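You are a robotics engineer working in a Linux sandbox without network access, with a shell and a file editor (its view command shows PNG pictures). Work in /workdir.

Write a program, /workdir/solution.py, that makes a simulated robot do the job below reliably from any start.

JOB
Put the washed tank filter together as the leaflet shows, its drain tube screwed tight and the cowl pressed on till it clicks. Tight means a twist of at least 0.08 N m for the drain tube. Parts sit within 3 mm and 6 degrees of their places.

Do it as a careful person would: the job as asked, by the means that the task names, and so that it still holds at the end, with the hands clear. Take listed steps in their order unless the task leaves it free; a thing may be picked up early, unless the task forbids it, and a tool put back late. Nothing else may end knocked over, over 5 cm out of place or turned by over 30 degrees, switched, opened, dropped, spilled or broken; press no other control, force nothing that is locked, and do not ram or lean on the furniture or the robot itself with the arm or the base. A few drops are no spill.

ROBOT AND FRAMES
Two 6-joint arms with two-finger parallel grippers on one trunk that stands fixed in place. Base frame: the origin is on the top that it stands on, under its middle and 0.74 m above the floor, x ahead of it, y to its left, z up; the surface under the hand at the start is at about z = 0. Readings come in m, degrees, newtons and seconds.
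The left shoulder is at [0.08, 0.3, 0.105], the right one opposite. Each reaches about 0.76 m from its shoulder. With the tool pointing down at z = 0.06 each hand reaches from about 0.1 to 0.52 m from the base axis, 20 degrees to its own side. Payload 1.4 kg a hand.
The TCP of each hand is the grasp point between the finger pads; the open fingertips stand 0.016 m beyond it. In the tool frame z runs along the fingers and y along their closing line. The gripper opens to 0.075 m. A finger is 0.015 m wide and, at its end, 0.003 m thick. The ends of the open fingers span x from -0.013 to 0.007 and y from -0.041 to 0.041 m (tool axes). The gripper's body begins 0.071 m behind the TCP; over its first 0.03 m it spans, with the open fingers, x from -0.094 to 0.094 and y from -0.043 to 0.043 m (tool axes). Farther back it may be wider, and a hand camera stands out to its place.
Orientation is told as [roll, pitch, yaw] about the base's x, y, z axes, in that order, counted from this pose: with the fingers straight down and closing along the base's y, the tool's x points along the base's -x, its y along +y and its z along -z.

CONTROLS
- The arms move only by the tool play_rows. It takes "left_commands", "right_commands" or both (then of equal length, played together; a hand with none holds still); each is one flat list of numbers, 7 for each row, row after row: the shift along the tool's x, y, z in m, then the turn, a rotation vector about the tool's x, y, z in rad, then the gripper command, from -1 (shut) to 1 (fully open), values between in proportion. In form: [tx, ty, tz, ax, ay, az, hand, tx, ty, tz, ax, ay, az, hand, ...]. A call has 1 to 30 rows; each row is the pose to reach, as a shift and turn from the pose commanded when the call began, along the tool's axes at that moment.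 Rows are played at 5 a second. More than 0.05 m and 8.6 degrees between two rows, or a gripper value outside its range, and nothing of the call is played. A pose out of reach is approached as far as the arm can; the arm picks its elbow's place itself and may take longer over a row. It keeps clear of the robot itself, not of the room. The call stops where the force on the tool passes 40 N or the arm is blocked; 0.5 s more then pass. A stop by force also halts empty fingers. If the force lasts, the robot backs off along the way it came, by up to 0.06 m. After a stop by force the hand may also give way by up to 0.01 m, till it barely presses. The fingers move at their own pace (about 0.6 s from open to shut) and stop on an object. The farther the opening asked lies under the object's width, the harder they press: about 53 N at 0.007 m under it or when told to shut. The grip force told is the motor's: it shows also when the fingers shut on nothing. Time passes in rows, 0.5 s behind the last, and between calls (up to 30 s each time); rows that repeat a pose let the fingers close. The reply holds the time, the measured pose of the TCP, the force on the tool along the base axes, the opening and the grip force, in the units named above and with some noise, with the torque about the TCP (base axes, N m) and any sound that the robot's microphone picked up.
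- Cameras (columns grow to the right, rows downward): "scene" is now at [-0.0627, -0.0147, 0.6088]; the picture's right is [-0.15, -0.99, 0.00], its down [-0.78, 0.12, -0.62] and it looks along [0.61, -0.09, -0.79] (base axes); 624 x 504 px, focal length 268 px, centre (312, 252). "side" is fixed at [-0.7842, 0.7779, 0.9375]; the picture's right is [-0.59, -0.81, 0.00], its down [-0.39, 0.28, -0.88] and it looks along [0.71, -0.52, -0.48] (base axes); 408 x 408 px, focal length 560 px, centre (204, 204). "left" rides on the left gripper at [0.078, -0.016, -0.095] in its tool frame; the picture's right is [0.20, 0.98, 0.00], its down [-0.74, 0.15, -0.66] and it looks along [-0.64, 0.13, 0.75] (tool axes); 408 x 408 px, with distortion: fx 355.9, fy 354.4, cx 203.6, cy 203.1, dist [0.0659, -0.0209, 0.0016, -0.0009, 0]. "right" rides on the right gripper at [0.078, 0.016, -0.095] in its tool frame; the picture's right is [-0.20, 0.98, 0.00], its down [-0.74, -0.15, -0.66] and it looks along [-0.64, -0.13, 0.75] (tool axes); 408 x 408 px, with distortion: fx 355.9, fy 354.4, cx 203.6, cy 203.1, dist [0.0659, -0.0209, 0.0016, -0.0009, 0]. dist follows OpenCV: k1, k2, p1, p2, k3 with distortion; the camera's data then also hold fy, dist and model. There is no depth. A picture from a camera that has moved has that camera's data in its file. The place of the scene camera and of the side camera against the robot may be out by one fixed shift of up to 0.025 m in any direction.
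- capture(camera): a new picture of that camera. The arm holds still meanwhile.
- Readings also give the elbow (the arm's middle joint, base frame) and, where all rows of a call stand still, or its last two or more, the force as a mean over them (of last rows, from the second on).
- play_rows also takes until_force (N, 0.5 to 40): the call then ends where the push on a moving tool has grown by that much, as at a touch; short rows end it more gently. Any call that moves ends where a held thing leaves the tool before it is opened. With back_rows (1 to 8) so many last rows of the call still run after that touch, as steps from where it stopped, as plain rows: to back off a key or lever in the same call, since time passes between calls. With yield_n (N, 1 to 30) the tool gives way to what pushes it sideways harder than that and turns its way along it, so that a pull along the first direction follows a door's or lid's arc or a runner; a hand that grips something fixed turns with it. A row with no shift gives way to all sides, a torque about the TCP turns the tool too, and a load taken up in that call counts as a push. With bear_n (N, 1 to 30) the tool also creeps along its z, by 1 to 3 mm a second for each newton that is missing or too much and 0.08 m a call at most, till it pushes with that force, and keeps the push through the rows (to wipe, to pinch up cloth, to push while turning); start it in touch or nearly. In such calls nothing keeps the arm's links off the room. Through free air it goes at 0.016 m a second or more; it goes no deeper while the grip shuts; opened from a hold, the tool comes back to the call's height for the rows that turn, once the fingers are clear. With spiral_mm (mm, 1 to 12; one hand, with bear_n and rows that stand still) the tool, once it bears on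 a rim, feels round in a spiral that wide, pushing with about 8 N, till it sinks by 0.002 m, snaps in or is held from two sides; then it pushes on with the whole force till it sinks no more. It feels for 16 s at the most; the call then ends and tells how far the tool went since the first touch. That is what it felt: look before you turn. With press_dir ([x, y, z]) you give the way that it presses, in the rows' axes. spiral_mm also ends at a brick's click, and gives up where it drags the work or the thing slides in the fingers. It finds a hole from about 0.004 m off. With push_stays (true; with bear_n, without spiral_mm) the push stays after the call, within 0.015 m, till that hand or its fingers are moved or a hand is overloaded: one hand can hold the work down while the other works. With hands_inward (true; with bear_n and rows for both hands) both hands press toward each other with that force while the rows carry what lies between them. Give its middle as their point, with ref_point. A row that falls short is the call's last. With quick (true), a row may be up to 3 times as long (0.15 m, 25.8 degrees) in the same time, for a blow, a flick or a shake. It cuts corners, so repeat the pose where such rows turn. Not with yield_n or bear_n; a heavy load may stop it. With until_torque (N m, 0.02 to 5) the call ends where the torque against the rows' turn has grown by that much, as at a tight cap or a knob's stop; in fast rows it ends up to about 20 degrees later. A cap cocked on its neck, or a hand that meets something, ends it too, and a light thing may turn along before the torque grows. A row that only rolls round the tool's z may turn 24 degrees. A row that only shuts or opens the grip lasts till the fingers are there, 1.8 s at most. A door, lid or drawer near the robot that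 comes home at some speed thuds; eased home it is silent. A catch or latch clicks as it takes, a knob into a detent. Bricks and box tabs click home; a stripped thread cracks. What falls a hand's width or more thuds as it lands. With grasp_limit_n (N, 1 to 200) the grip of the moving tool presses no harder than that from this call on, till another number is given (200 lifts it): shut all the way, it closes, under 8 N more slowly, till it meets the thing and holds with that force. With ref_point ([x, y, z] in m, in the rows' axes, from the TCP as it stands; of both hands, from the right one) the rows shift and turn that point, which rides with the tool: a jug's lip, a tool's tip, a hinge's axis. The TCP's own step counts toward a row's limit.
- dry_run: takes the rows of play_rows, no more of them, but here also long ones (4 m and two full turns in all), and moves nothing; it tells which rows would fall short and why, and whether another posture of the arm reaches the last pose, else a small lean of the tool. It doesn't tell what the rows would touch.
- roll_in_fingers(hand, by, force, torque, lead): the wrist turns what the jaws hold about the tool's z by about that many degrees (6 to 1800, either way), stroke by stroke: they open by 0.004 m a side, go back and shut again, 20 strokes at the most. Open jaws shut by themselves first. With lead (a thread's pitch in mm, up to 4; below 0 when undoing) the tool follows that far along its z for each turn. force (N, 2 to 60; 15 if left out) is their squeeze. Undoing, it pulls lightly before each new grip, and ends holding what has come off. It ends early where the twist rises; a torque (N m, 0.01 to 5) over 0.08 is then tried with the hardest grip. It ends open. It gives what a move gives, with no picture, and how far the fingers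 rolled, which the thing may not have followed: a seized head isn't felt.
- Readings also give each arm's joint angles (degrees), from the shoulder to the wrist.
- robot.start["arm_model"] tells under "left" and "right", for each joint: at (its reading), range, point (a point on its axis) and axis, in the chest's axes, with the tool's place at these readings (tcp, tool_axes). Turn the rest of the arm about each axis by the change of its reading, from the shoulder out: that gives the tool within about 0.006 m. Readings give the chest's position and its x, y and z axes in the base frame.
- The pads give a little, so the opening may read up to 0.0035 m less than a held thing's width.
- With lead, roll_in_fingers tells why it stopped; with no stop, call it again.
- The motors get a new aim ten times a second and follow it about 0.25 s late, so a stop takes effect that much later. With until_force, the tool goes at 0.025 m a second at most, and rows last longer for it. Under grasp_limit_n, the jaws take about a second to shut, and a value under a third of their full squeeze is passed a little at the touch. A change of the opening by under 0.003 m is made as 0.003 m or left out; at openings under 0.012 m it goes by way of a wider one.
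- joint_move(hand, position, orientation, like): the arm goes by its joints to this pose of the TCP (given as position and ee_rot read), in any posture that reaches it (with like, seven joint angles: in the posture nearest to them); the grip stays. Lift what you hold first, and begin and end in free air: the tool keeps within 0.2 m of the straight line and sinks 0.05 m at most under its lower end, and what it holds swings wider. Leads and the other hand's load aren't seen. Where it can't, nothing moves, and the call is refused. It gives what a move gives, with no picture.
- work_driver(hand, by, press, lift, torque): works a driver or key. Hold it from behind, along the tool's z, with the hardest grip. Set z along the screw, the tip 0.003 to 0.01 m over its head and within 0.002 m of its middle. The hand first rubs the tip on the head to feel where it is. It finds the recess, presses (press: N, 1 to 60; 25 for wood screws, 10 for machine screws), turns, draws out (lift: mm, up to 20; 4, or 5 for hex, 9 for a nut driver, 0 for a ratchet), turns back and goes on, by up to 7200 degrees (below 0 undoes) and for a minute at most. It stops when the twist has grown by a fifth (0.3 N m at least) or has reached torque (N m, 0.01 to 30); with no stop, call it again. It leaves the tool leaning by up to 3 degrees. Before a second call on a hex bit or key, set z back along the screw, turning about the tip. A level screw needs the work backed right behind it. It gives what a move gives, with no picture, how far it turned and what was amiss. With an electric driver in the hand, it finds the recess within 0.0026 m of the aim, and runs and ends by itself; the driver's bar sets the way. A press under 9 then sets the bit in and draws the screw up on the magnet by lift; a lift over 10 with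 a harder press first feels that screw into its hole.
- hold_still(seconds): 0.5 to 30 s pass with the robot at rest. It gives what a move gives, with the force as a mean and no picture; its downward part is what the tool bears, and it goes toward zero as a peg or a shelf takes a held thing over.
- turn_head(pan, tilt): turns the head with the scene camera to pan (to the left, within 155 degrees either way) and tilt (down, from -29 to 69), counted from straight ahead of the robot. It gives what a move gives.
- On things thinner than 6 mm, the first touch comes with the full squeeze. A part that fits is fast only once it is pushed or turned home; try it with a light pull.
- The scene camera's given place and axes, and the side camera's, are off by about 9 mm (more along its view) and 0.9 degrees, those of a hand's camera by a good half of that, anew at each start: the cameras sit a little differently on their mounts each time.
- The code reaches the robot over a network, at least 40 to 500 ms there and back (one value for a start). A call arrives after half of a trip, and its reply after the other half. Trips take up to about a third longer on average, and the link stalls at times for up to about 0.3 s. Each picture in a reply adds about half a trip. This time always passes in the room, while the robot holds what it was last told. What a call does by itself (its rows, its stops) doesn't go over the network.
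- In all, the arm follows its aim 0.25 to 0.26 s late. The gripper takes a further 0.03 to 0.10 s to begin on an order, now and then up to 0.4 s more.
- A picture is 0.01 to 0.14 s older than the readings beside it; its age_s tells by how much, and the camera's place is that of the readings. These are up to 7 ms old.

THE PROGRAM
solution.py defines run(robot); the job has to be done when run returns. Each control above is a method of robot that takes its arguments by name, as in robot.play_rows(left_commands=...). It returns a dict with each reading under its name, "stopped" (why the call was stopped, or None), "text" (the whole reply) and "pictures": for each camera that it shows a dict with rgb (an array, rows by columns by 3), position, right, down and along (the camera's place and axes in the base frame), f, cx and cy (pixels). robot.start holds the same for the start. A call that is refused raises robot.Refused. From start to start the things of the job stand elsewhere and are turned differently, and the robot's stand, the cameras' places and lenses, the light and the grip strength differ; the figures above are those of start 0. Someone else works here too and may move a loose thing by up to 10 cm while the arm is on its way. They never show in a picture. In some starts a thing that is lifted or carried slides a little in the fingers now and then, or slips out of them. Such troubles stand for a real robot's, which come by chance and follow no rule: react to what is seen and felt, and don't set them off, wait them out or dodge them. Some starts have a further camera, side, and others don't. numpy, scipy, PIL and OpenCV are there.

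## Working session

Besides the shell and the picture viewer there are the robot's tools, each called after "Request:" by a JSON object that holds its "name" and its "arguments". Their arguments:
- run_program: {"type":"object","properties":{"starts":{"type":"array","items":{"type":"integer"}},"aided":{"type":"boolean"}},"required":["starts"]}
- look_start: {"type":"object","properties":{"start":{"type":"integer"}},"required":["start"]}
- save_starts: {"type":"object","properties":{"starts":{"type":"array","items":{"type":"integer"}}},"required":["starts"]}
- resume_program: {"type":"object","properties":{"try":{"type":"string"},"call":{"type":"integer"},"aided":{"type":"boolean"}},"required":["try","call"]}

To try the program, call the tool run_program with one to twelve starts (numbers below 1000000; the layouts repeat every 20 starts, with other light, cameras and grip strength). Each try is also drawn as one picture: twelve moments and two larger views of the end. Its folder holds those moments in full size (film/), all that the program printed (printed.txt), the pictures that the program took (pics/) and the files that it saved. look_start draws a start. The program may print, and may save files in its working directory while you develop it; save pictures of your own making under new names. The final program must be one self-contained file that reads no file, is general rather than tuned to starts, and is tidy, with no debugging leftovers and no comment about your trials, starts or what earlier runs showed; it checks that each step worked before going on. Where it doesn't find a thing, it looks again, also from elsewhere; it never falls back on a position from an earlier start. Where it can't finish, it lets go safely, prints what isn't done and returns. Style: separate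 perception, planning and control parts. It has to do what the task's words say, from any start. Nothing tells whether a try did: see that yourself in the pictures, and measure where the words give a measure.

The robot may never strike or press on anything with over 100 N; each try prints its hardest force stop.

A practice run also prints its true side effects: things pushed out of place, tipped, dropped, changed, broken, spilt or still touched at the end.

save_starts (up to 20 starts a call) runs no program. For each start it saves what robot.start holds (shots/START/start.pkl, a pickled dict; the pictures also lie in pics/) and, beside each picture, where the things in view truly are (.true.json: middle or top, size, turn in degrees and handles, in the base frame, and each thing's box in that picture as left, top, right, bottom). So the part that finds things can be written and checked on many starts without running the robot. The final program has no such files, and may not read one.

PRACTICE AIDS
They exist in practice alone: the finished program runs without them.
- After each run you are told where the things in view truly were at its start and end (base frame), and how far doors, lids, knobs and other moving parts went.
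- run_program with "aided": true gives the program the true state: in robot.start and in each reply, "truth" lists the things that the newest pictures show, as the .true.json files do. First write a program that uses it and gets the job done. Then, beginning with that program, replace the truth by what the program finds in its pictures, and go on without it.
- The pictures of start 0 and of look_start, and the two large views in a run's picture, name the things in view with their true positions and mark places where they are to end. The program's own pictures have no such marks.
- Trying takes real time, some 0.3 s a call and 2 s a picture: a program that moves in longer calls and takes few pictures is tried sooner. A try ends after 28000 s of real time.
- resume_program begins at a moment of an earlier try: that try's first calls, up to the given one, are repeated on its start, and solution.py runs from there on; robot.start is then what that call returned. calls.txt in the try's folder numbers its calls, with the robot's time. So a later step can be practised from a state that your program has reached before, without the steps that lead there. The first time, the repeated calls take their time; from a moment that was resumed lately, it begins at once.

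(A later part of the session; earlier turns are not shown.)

View /workdir/runs/039_start153/film.png

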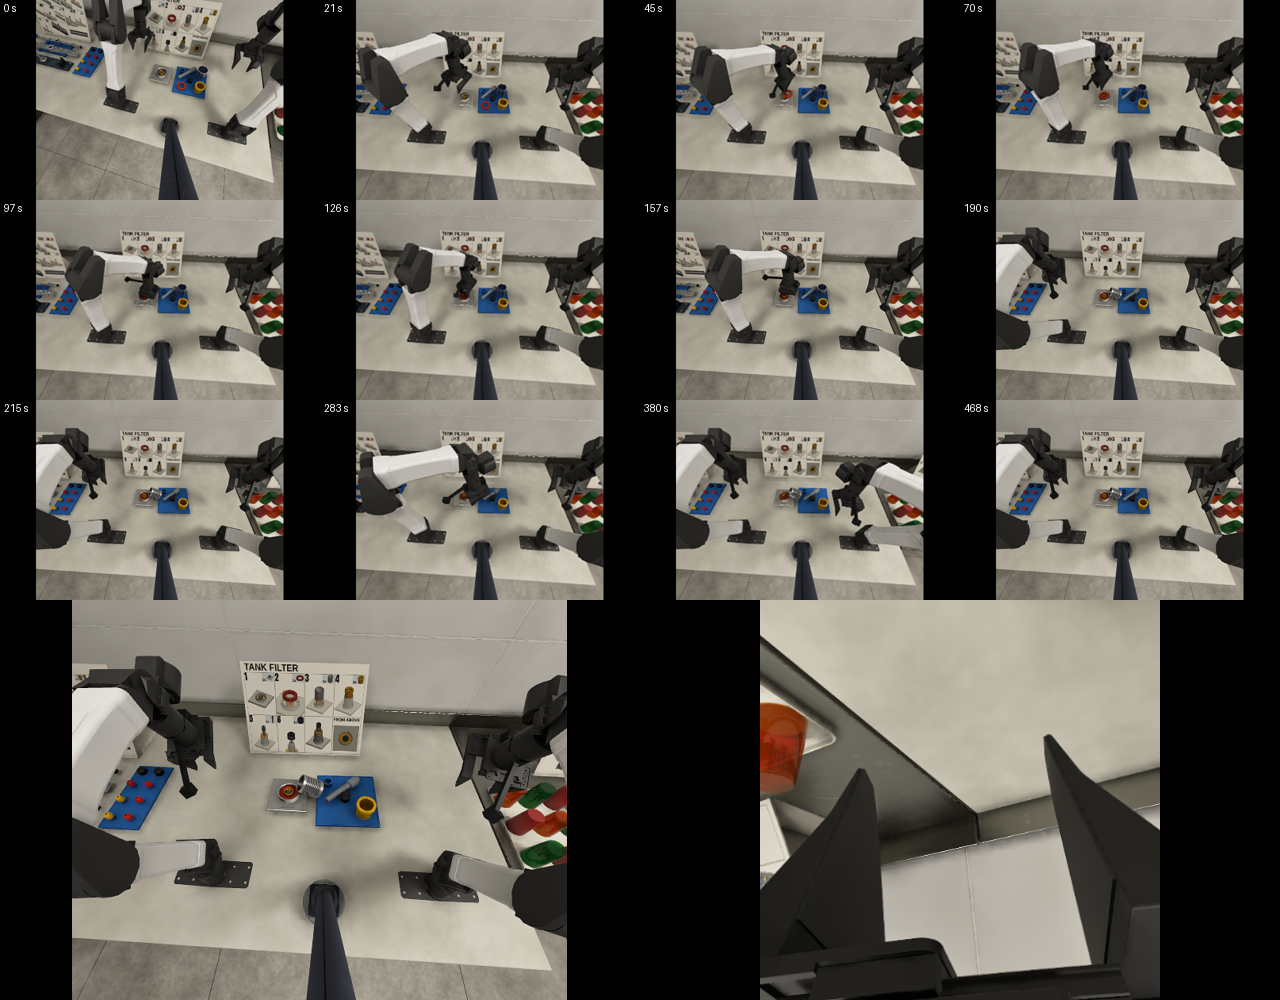

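```bash
cd /workdir && ls runs | tail -15 && wc -l src/*.py
```

```text
038_start147
038_start156
038_start159
039_start132
039_start133
039_start138
039_start144
039_start145
039_start146
039_start148
039_start149
039_start152
039_start153
039_start159
039_start84
   206 src/1_geometry.py
   234 src/2_models.py
   741 src/3_perception.py
   367 src/4_planning.py
   307 src/5_control.py
   336 src/6_job.py
  2191 total
```

```bash
cd /workdir && cat src/1_geometry.py src/2_models.py
```

```text
"""Puts the tank filter together: seal, mesh filter, crumb basket, drain tube, cowl.

Perception fits edge models of the parts to the pictures and keeps one joint estimate of
where the parts, the cameras and the hands truly are. Planning picks a hand, a grasp and a
clear path. Control moves the soft arms by that estimate. The job strings the steps together
and checks each of them.
"""
import contextlib
import copy
import itertools
import re
from collections import namedtuple

import cv2
import numpy as np
from scipy.spatial.transform import Rotation

MM = 1e-3
DEG = np.pi / 180
HANDS = ("left", "right")
UP = np.array([0.0, 0.0, 1.0])
FINGERS_DOWN = np.diag([-1.0, 1.0, -1.0])
FINGERTIP = 16.6 * MM
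FULL_GAP = 75 * MM


class StepFailed(Exception):
    """A step could not be done; the text says why."""


class ThingLost(Exception):
    """A thing can't be found anywhere."""


def other_hand(hand):
    return HANDS[1 - HANDS.index(hand)]


# ======================================================================================
# Geometry
# ======================================================================================

def turn(rotvec):
    return Rotation.from_rotvec(rotvec).as_matrix()


def turn_of(matrix):
    return Rotation.from_matrix(matrix).as_rotvec()


def about(axis, angle):
    """Rotations about one coordinate axis, for one angle or an array of them."""
    angle = np.asarray(angle, float)
    i, j = (axis + 1) % 3, (axis + 2) % 3
    out = np.zeros(angle.shape + (3, 3))
    out[..., axis, axis] = 1
    out[..., i, i] = out[..., j, j] = np.cos(angle)
    out[..., j, i] = np.sin(angle)
    out[..., i, j] = -np.sin(angle)
    return out


def pose(position=(0, 0, 0), rotation=np.eye(3)):
    position, rotation = np.asarray(position, float), np.asarray(rotation, float)
    out = np.zeros(np.broadcast_shapes(position.shape[:-1], rotation.shape[:-2]) + (4, 4))
    out[..., :3, :3], out[..., :3, 3], out[..., 3, 3] = rotation, position, 1
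    return out


def spun(angle):
    return pose(rotation=about(2, angle))


def inverse(frame):
    return np.linalg.inv(frame)


def apply(frame, points):
    points = np.asarray(points, float)
    moved = points @ np.swapaxes(frame[..., :3, :3], -1, -2)
    return moved + (frame[..., None, :3, 3] if points.ndim > 1 else frame[..., :3, 3])


def nudged(frame, change):
    """A frame shifted, and turned about its own origin, along its parent's axes."""
    return pose(frame[..., :3, 3] + change[..., :3], turn(change[..., 3:]) @ frame[..., :3, :3])


def difference(frame, reference):
    """The change that nudges the reference onto the frame."""
    swing = turn_of(frame[..., :3, :3] @ np.swapaxes(reference[..., :3, :3], -1, -2))
    return np.concatenate([frame[..., :3, 3] - reference[..., :3, 3], swing], -1)


def shifted(frame, shift):
    return pose(frame[..., :3, 3] + shift, frame[..., :3, :3])


def raised(frame, height):
    return shifted(frame, UP * height)


def between(start, end, shares):
    return nudged(start, np.multiply.outer(shares, difference(end, start)))


def unit(vectors):
    return vectors / (np.linalg.norm(vectors, axis=-1, keepdims=True) + 1e-12)


def swing_onto(source, target):
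    """The smallest rotation that takes one direction onto another."""
    normal = np.cross(source, target)
    return turn(unit(normal) * np.arctan2(np.linalg.norm(normal), source @ target))


def unspun(frame, like):
    """The frame of a round thing, spun about its own axis to be as near to another frame as can be."""
    return pose(frame[:3, 3], swing_onto(like[:3, 2], frame[:3, 2]) @ like[:3, :3])


def lean_of(frame):
    return np.arccos(np.clip(frame[2, 2], -1, 1))


def spread(shift, swing, axes=np.eye(3)):
    """The covariance of a frame from its doubts (mm and degrees) along three axes."""
    root = np.kron(np.eye(2), axes) * np.r_[np.ones(3) * shift * MM, np.ones(3) * swing * DEG]
    return root @ root.T


class Kinematics:
    """Closed-form kinematics of one arm; both arms use the right arm's signs for their joints."""

    STIFFNESS = np.array([78, 78, 78, 20, 20, 20])

    def __init__(self, start, hand):
        model, used = start["arm_model"][hand], [0, 1, 3, 4, 5, 6]
        points = np.array(model["point"])[used] + start["chest position"]
        axes = unit(np.array(model["axis"])[used])
        at = np.radians(model["at"])[used]
        frame, rest = np.eye(4), []
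        for point, axis, angle in zip(points, axes, np.radians([0, 0, 90, 90, 90, 0]) - at):
            rest.append(apply(frame, point))
            rotation = turn(axis * angle)
            frame = frame @ pose(point - rotation @ point, rotation)
        tcp = apply(frame, np.add(model["tcp"], start["chest position"]))
        wrist = np.array([rest[5][0], rest[5][1], rest[4][2]])
        forearm = rest[3] - rest[2]
        self.base = np.array([rest[0][0], rest[0][1], rest[1][2]])
        self.offset = rest[1][0] - rest[0][0]
        self.upper = rest[2][2] - rest[1][2]
        self.fore = np.hypot(forearm[0], forearm[2])
        self.crook = np.arctan2(forearm[2], forearm[0])
        self.link = rest[3][2] - wrist[2]
        self.tool = FINGERS_DOWN @ (tcp - wrist)
        self.limits = np.radians(model["range"])[used]
        self.limits[0] = np.sort(self.limits[0] * np.sign(axes[0, 2]))
        self.limits[4] -= np.pi / 2

    def skeleton(self, joints):
        """Shoulder, elbow, forearm end and wrist."""
        joints = np.asarray(joints)
        pitch = np.cumsum(joints[..., 1:4], -1) - [0, self.crook, 0]
        lengths = [self.upper, self.fore, self.link]
        lead = np.zeros(joints.shape[:-1] + (1,))
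        out = self.offset + np.concatenate([lead, np.cumsum(np.sin(pitch) * lengths, -1)], -1)
        high = np.concatenate([lead, np.cumsum(np.cos(pitch) * lengths, -1)], -1)
        return self.base + np.stack([out * np.cos(joints[..., :1]), out * np.sin(joints[..., :1]), high], -1)

    def forward(self, joints):
        joints = np.asarray(joints)
        rotation = (about(2, joints[..., 0]) @ about(1, joints[..., 1:4].sum(-1) - np.pi) @ FINGERS_DOWN
                    @ about(0, joints[..., 4]) @ about(2, joints[..., 5]))
        return pose(self.skeleton(joints)[..., 3, :] + rotation @ self.tool, rotation)

    def solve(self, frames):
        """Joint angles for tool poses, and how far (rad) they stay from the arm's limits."""
        rotation = frames[..., :3, :3]
        wrist = frames[..., :3, 3] - rotation @ self.tool - self.base
        yaw = np.arctan2(wrist[..., 1], wrist[..., 0])
        behind = np.abs(yaw) > 125 * DEG
        yaw = np.where(behind, yaw - np.pi * np.sign(yaw), yaw)
        local = about(2, -yaw) @ rotation
        pitch = np.arctan2(local[..., 0, 2], local[..., 2, 2])
        pitch = np.where(pitch < -np.pi / 6, pitch + 2 * np.pi, pitch)
        side = -np.arcsin(np.clip(local[..., 1, 2], -1, 1))
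        roll = np.arctan2(local[..., 1, 0], local[..., 1, 1])
        out = np.hypot(wrist[..., 0], wrist[..., 1]) * np.where(behind, -1, 1)
        out = out - self.offset - self.link * np.sin(pitch)
        high = wrist[..., 2] - self.link * np.cos(pitch)
        cosine = (out ** 2 + high ** 2 - self.upper ** 2 - self.fore ** 2) / (2 * self.upper * self.fore)
        bend = np.arccos(np.clip(cosine, -1, 1))
        shoulder = np.arctan2(out, high) - np.arctan2(self.fore * np.sin(bend), self.upper + self.fore * np.cos(bend))
        elbow = bend + self.crook
        joints = np.stack([yaw, shoulder, elbow, pitch - shoulder - elbow, side, roll], -1)
        return joints, np.where(np.abs(cosine) < 1, self.margin(joints), -1.0)

    def loaded(self, joints, force):
        """The aims with which the soft arm bears down with this force where it is held at rows of joint angles."""
        tips = self.forward(joints[:, None] + 1e-6 * np.eye(7, 6, -1))[..., 2, :] @ [0, 0, FINGERTIP, 1]
        return joints - force * (tips[:, 1:] - tips[:, :1]) / 1e-6 / self.STIFFNESS

    def margin(self, joints):
        free = np.minimum(joints - self.limits[:, 0], self.limits[:, 1] - joints).min(-1)
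        return np.minimum(free, joints[..., 2] - self.crook - 10 * DEG)


# ======================================================================================
# Models of the parts and of the robot's body (sizes in mm)
# ======================================================================================

PLAIN, RED, YELLOW, BLUE, BLACK, GREY, STEEL = range(7)


class Outline(namedtuple("Outline", "points along outward rim tint")):
    """Points on a model's edges; rim marks those on its silhouette."""

    @classmethod
    def of(cls, points, along, outward, rim, tint):
        count = len(points)
        return cls(points, np.broadcast_to(along, (count, 3)), np.broadcast_to(outward, (count, 3)),
                   np.broadcast_to(rim, count), np.full(count, tint))

    @classmethod
    def joined(cls, outlines):
        return cls(*map(np.concatenate, zip(*outlines)))

    def take(self, which):
        return Outline(*(field[which] for field in self))

    def thinned(self, most):
        return self.take(slice(None, None, len(self.points) // most + 1))


def box_distance(beyond):
    """Signed distance from a box, given how far points lie beyond each pair of its faces."""
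    return np.sqrt(sum(np.maximum(b, 0) ** 2 for b in beyond)) + np.minimum(np.maximum.reduce(beyond), 0)


class Turned:
    """A body of revolution: corners (radius, height) counter-clockwise; faint ones leave no clear edge from above."""

    def __init__(self, corners, tint=PLAIN, faint=(), at=(0, 0, 0)):
        self.corners, self.tint, self.faint, self.at = np.array(corners) * MM, tint, faint, np.array(at) * MM
        self.sides = np.roll(self.corners, -1, 0) - self.corners
        self.normals = unit(self.sides[:, ::-1] * [1, -1])
        self.drums = [(max(r, r + dr), z, z + dz) for (r, z), (dr, dz) in zip(self.corners, self.sides) if dz > 0]

    def moved_to(self, point):
        twin = copy.copy(self)
        twin.at = point
        return twin

    def skin(self):
        """Points on the outside."""
        ring = about(2, np.arange(12) * 30 * DEG)[:, :, 0]
        return self.at + np.concatenate([ring * r + UP * z for r, low, high in self.drums
                                         for z in np.linspace(low, high, int((high - low) / 0.02) + 2)])

    def distance(self, points):
        points = points - self.at
        radius, height = np.hypot(points[..., 0], points[..., 1]), points[..., 2]
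        return np.minimum.reduce([box_distance([radius - r, np.maximum(low - height, height - high)])
                                  for r, low, high in self.drums])

    def hides(self, eye, points):
        """Which points lie behind the body as seen from the eye."""
        rays, eye = points - eye, eye - self.at
        a, b, c = rays[:, 0] ** 2 + rays[:, 1] ** 2, rays[:, :2] @ eye[:2], eye[:2] @ eye[:2]
        hidden = np.zeros(len(rays), bool)
        for (r, z), (dr, dz) in zip(self.corners, self.sides):
            if dz == 0:
                t = (z - eye[2]) / (rays[:, 2] + 1e-12)
                radius = np.sqrt(np.abs(a * t * t + 2 * b * t + c))
                hidden |= (t > 0) & (t < 0.995) & ((radius - r) * (radius - r - dr) < 0)
                continue
            slope, level = dr / dz * rays[:, 2], r + dr / dz * (eye[2] - z)
            square, half = a - slope ** 2 + 1e-15, b - level * slope
            gap = half ** 2 - square * (c - level ** 2)
            for sign in (-1, 1):
                t = (sign * np.sqrt(np.abs(gap)) - half) / square
                share = (eye[2] + t * rays[:, 2] - z) / dz
                hidden |= (gap > 0) & (t > 0) & (t < 0.995) & (share >= 0) & (share <= 1)
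        return hidden

    def outline(self, eye, step):
        eye, pieces = eye - self.at, []
        for i, (r, z) in enumerate(self.corners):
            before, after = self.normals[i - 1], self.normals[i]
            if r > 0 and (i not in self.faint or eye[2] < z == 0):
                spokes = about(2, np.linspace(0, 2 * np.pi, max(12, int(2 * np.pi * r / step)), endpoint=False))
                points = spokes @ [r, 0, z]
                faces = [spokes @ [n[0], 0, n[1]] for n in (before, after)]
                first, second = (((eye - points) * face).sum(1) > 0 for face in faces)
                convex = before[0] * after[1] > before[1] * after[0]
                ring = Outline.of(points + self.at, spokes[:, :, 1], unit(sum(faces)), first != second, self.tint)
                pieces.append(ring.take(first | second if convex else first & second))
            count = int(np.linalg.norm(self.sides[i]) / step)
            cosine = (after[0] * r - after[1] * (eye[2] - z)) / (after[0] * np.hypot(*eye[:2]) + 1e-12)
            if after[0] > 0.3 and count and abs(cosine) < 1:
                flank = [r, z] + np.outer((np.arange(count) + 0.5) / count, self.sides[i])
                for spoke in about(2, np.arctan2(eye[1], eye[0]) + np.arccos(cosine) * np.array([-1, 1])):
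                    plane = spoke[:, ::2].T
                    pieces.append(Outline.of(flank @ plane + self.at, unit(self.sides[i]) @ plane,
                                             after @ plane, True, self.tint))
        return Outline.joined(pieces)


class Slab:
    """A square plate: corners (half width, height) of its edge, from the bottom up."""

    def __init__(self, corners, tint=PLAIN):
        self.corners, self.tint = np.array(corners) * MM, tint
        self.half, self.top = self.corners.max(0)

    def distance(self, points):
        return box_distance([np.abs(points[..., 0]) - self.half, np.abs(points[..., 1]) - self.half,
                             points[..., 2] - self.top])

    def borders(self):
        """The corners of four strips that hold the plate's edges."""
        strip = np.array([*itertools.product((self.half - 7 * MM, self.half), (-self.half, self.half), (0, self.top))])
        return apply(spun(np.arange(4) * 90 * DEG), strip)

    def hides(self, eye, points):
        return np.zeros(len(points), bool)

    def outline(self, eye, step):
        pieces, run = [], np.arange(5 * MM - self.half, self.half - 5 * MM, 1.5 * step)
        for side in about(2, np.arange(4) * 90 * DEG):
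            rise = np.arctan2(eye[2] - self.corners[:, 1], eye @ side[:, 0] - self.corners[:, 0])
            half, height = self.corners[rise.argmax()]
            outward = side @ [np.sin(rise.max()), 0, -np.cos(rise.max())]
            pieces.append(Outline.of(side @ [half, 0, height] + np.outer(run, side[:, 1]), side[:, 1],
                                     outward, True, self.tint))
        return Outline.joined(pieces)


class Fingers:
    """The silhouette of the open fingers in their own hand's camera, in the tool frame."""

    CORNERS = np.array([[6.1, 24.4, -52], [5.8, 7.5, -10.9], [5.6, 2.7, 16.8], [5, 0, 16.4],
                        [-5.4, 0, 16.4], [-18.1, 0, 2.35], [-53.7, 2.5, -37]]) * MM
    OUTWARD = unit(np.array([[1, 1, 0], [1, 1, 0], [1, 0, 1], [0, -1, 1], [-1, -1, 1], [-1, -1, 1]]))

    def __init__(self, gap):
        self.gap = gap

    def hides(self, eye, points):
        return np.zeros(len(points), bool)

    def outline(self, eye, step):
        pieces = []
        for mirror in np.array([[1, 1, 1], [1, -1, 1]]):
            corners = (self.CORNERS + [0, self.gap / 2, 0]) * mirror
            for start, side, outward in zip(corners, np.diff(corners, axis=0), self.OUTWARD * mirror):
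                count = int(np.linalg.norm(side) / step) + 1
                points = start + np.outer((np.arange(count) + 0.5) / count, side)
                pieces.append(Outline.of(points, unit(side), outward, True, BLACK))
        return Outline.joined(pieces)


class Thing:
    """A rigid thing made of shapes."""

    def __init__(self, *shapes):
        self.shapes = shapes

    def distance(self, points):
        return np.minimum.reduce([shape.distance(points) for shape in self.shapes])

    def hides(self, eye, points):
        return np.logical_or.reduce([shape.hides(eye, points) for shape in self.shapes])

    def outline(self, eye, step):
        """The edges that the thing does not hide itself."""
        outline = Outline.joined([shape.outline(eye, step) for shape in self.shapes])
        return outline.take(~self.hides(eye, outline.points + 0.1 * MM * outline.outward))


class Part(Thing):
    """A round loose part; its frame lies in the middle of its bottom face."""

    def __init__(self, shape, lying_slope):
        super().__init__(shape)
        self.radius, self.height = shape.corners.max(0)
        self.skin, self.lying_slope = shape.skin(), lying_slope * DEG


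PARTS = {
    "seal": Part(Turned([(17, 0), (29, 0), (29, 10), (17, 10)], RED), 0),
    "basket": Part(Turned([(11, 0), (24.3, 0), (24.3, 41), (29, 41), (29, 51), (22.6, 51), (20.7, 49.4),
                           (20.7, 3), (11, 3)], YELLOW, faint=(0, 2, 7)), 6.5),
    "cowl": Part(Turned([(10, 0), (17, 0), (17, 19.7), (11.1, 26), (0, 26), (0, 12), (10, 12)], BLACK, faint=(6,)), 0),
    "mesh": Part(Turned([(17, 0), (29, 0), (29, 70), (25.4, 70), (25.4, 3), (17, 3)], STEEL, faint=(0, 4, 5)), 0),
    "tube": Part(Turned([(0, 0), (10, 0), (10, 95), (15, 99.1), (15, 127), (9.8, 127), (9.8, 137.7), (8.5, 138.45),
                         (7.6, 138.45), (0, 138.45)], GREY, faint=(2, 5, 7)), 2.9),
}
BOARD = Slab([(99.5, 0), (99.8, 1.6), (100, 7), (98.5, 8.2)], BLUE)
HOLDER = Turned([(11.5, 8), (16, 8), (16, 28), (11.5, 28)], faint=(0, 1), at=(58, 62, 0))
PLATE = Slab([(64.5, 0), (65, 1), (65, 9), (64, 10)])
WALL = Turned([(30.7, 10), (36, 10), (36, 28), (32.1, 28), (30.7, 25.5)], faint=(0,))
BOSS = Turned([(10.6, 10), (15.7, 10), (15.7, 28), (11.8, 28), (10.6, 26.3)], YELLOW, faint=(0,))
SLABS = {"board": BOARD, "sump": PLATE}
THINGS = {"board": Thing(BOARD, HOLDER), "sump": Thing(PLATE, WALL, BOSS), **PARTS}

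# How a part can come to rest on the stack: its foot's height in its place, that on the rim above, and its greatest lean there.
STACK_RESTS = {"seal": (10, 28, 30), "mesh": (20, 28, 12), "basket": (50, 91, 30), "tube": (14, 54, 30), "cowl": (140, 153, 20)}

CAMERA_MOUNTS = {"left": pose([0.078, -0.016, -0.0945], turn([-0.5989, -0.4883, 1.3038])),
                 "right": pose([0.078, 0.016, -0.0945], turn([-0.5147, -0.6318, 1.6902]))}
TABLE_MIDDLE, TABLE_SPAN = np.array([0.32, 0, 0]), np.array([0.31, 0.5, 0])
HEAD_POST = np.array([[0, 0, 0.03], [-0.02, 0, 0.2], [-0.05, 0, 0.4], [-0.07, 0, 0.6]])


def gripper_blocks(hand, gap):
    """The gripper as convex blocks of 8 corners in the tool frame: the fingers', then the body's and the camera's."""
    def block(*sections):
        return [[x, y, z] for z, xs, ys in sections for x in xs for y in ys]

    finger = [(16.6, -5.4, 2.8), (2.4, -18.1, 5.2), (-10.9, -31, 7.5), (-37, -58, 18.2), (-50, -94, 26), (-65, -94, 29)]
    inner, side = gap / 2 / MM, np.sign(CAMERA_MOUNTS[hand][1, 3])
    fingers = [block(*[(z, (far, 6), (sign * inner, sign * (inner + thick))) for z, far, thick in pair])
               for sign in (-1, 1) for pair in zip(finger, finger[1:])]
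    body = [block((-64, (-94, 7), (-52, 52)), (-100, (-94, 7), (-52, 52))),
            block((-100, (-76, -12), (-32, 32)), (-150, (-76, -12), (-32, 32))),
            block((-105, (-12, 70), (0, side * 30)), (-125, (-12, 70), (0, side * 30))),
            block((-89, (70, 104), (0, side * 36)), (-123, (70, 104), (0, side * 36)))]
    return np.array(fingers) * MM, np.array(body) * MM


def arm_balls(arm, joints):
    """Middles and radii of balls that cover an arm from its foot to its wrist."""
    bones = arm.skeleton(joints)
    foot = np.broadcast_to(arm.base * [1, 1, 0.3], bones[..., :1, :].shape)
    shares = np.linspace(0, 1, 5, endpoint=False)[:, None]
    links = [bones[..., i, None, :] * (1 - shares) + bones[..., i + 1, None, :] * shares for i in (0, 1)]
    radii = np.r_[55, 55, 45, 42, 42, 45, 55, 45, 40, 40, 40, 45, 45] * MM
    return np.concatenate([foot, *links, bones[..., 2:, :]], -2), radii
```

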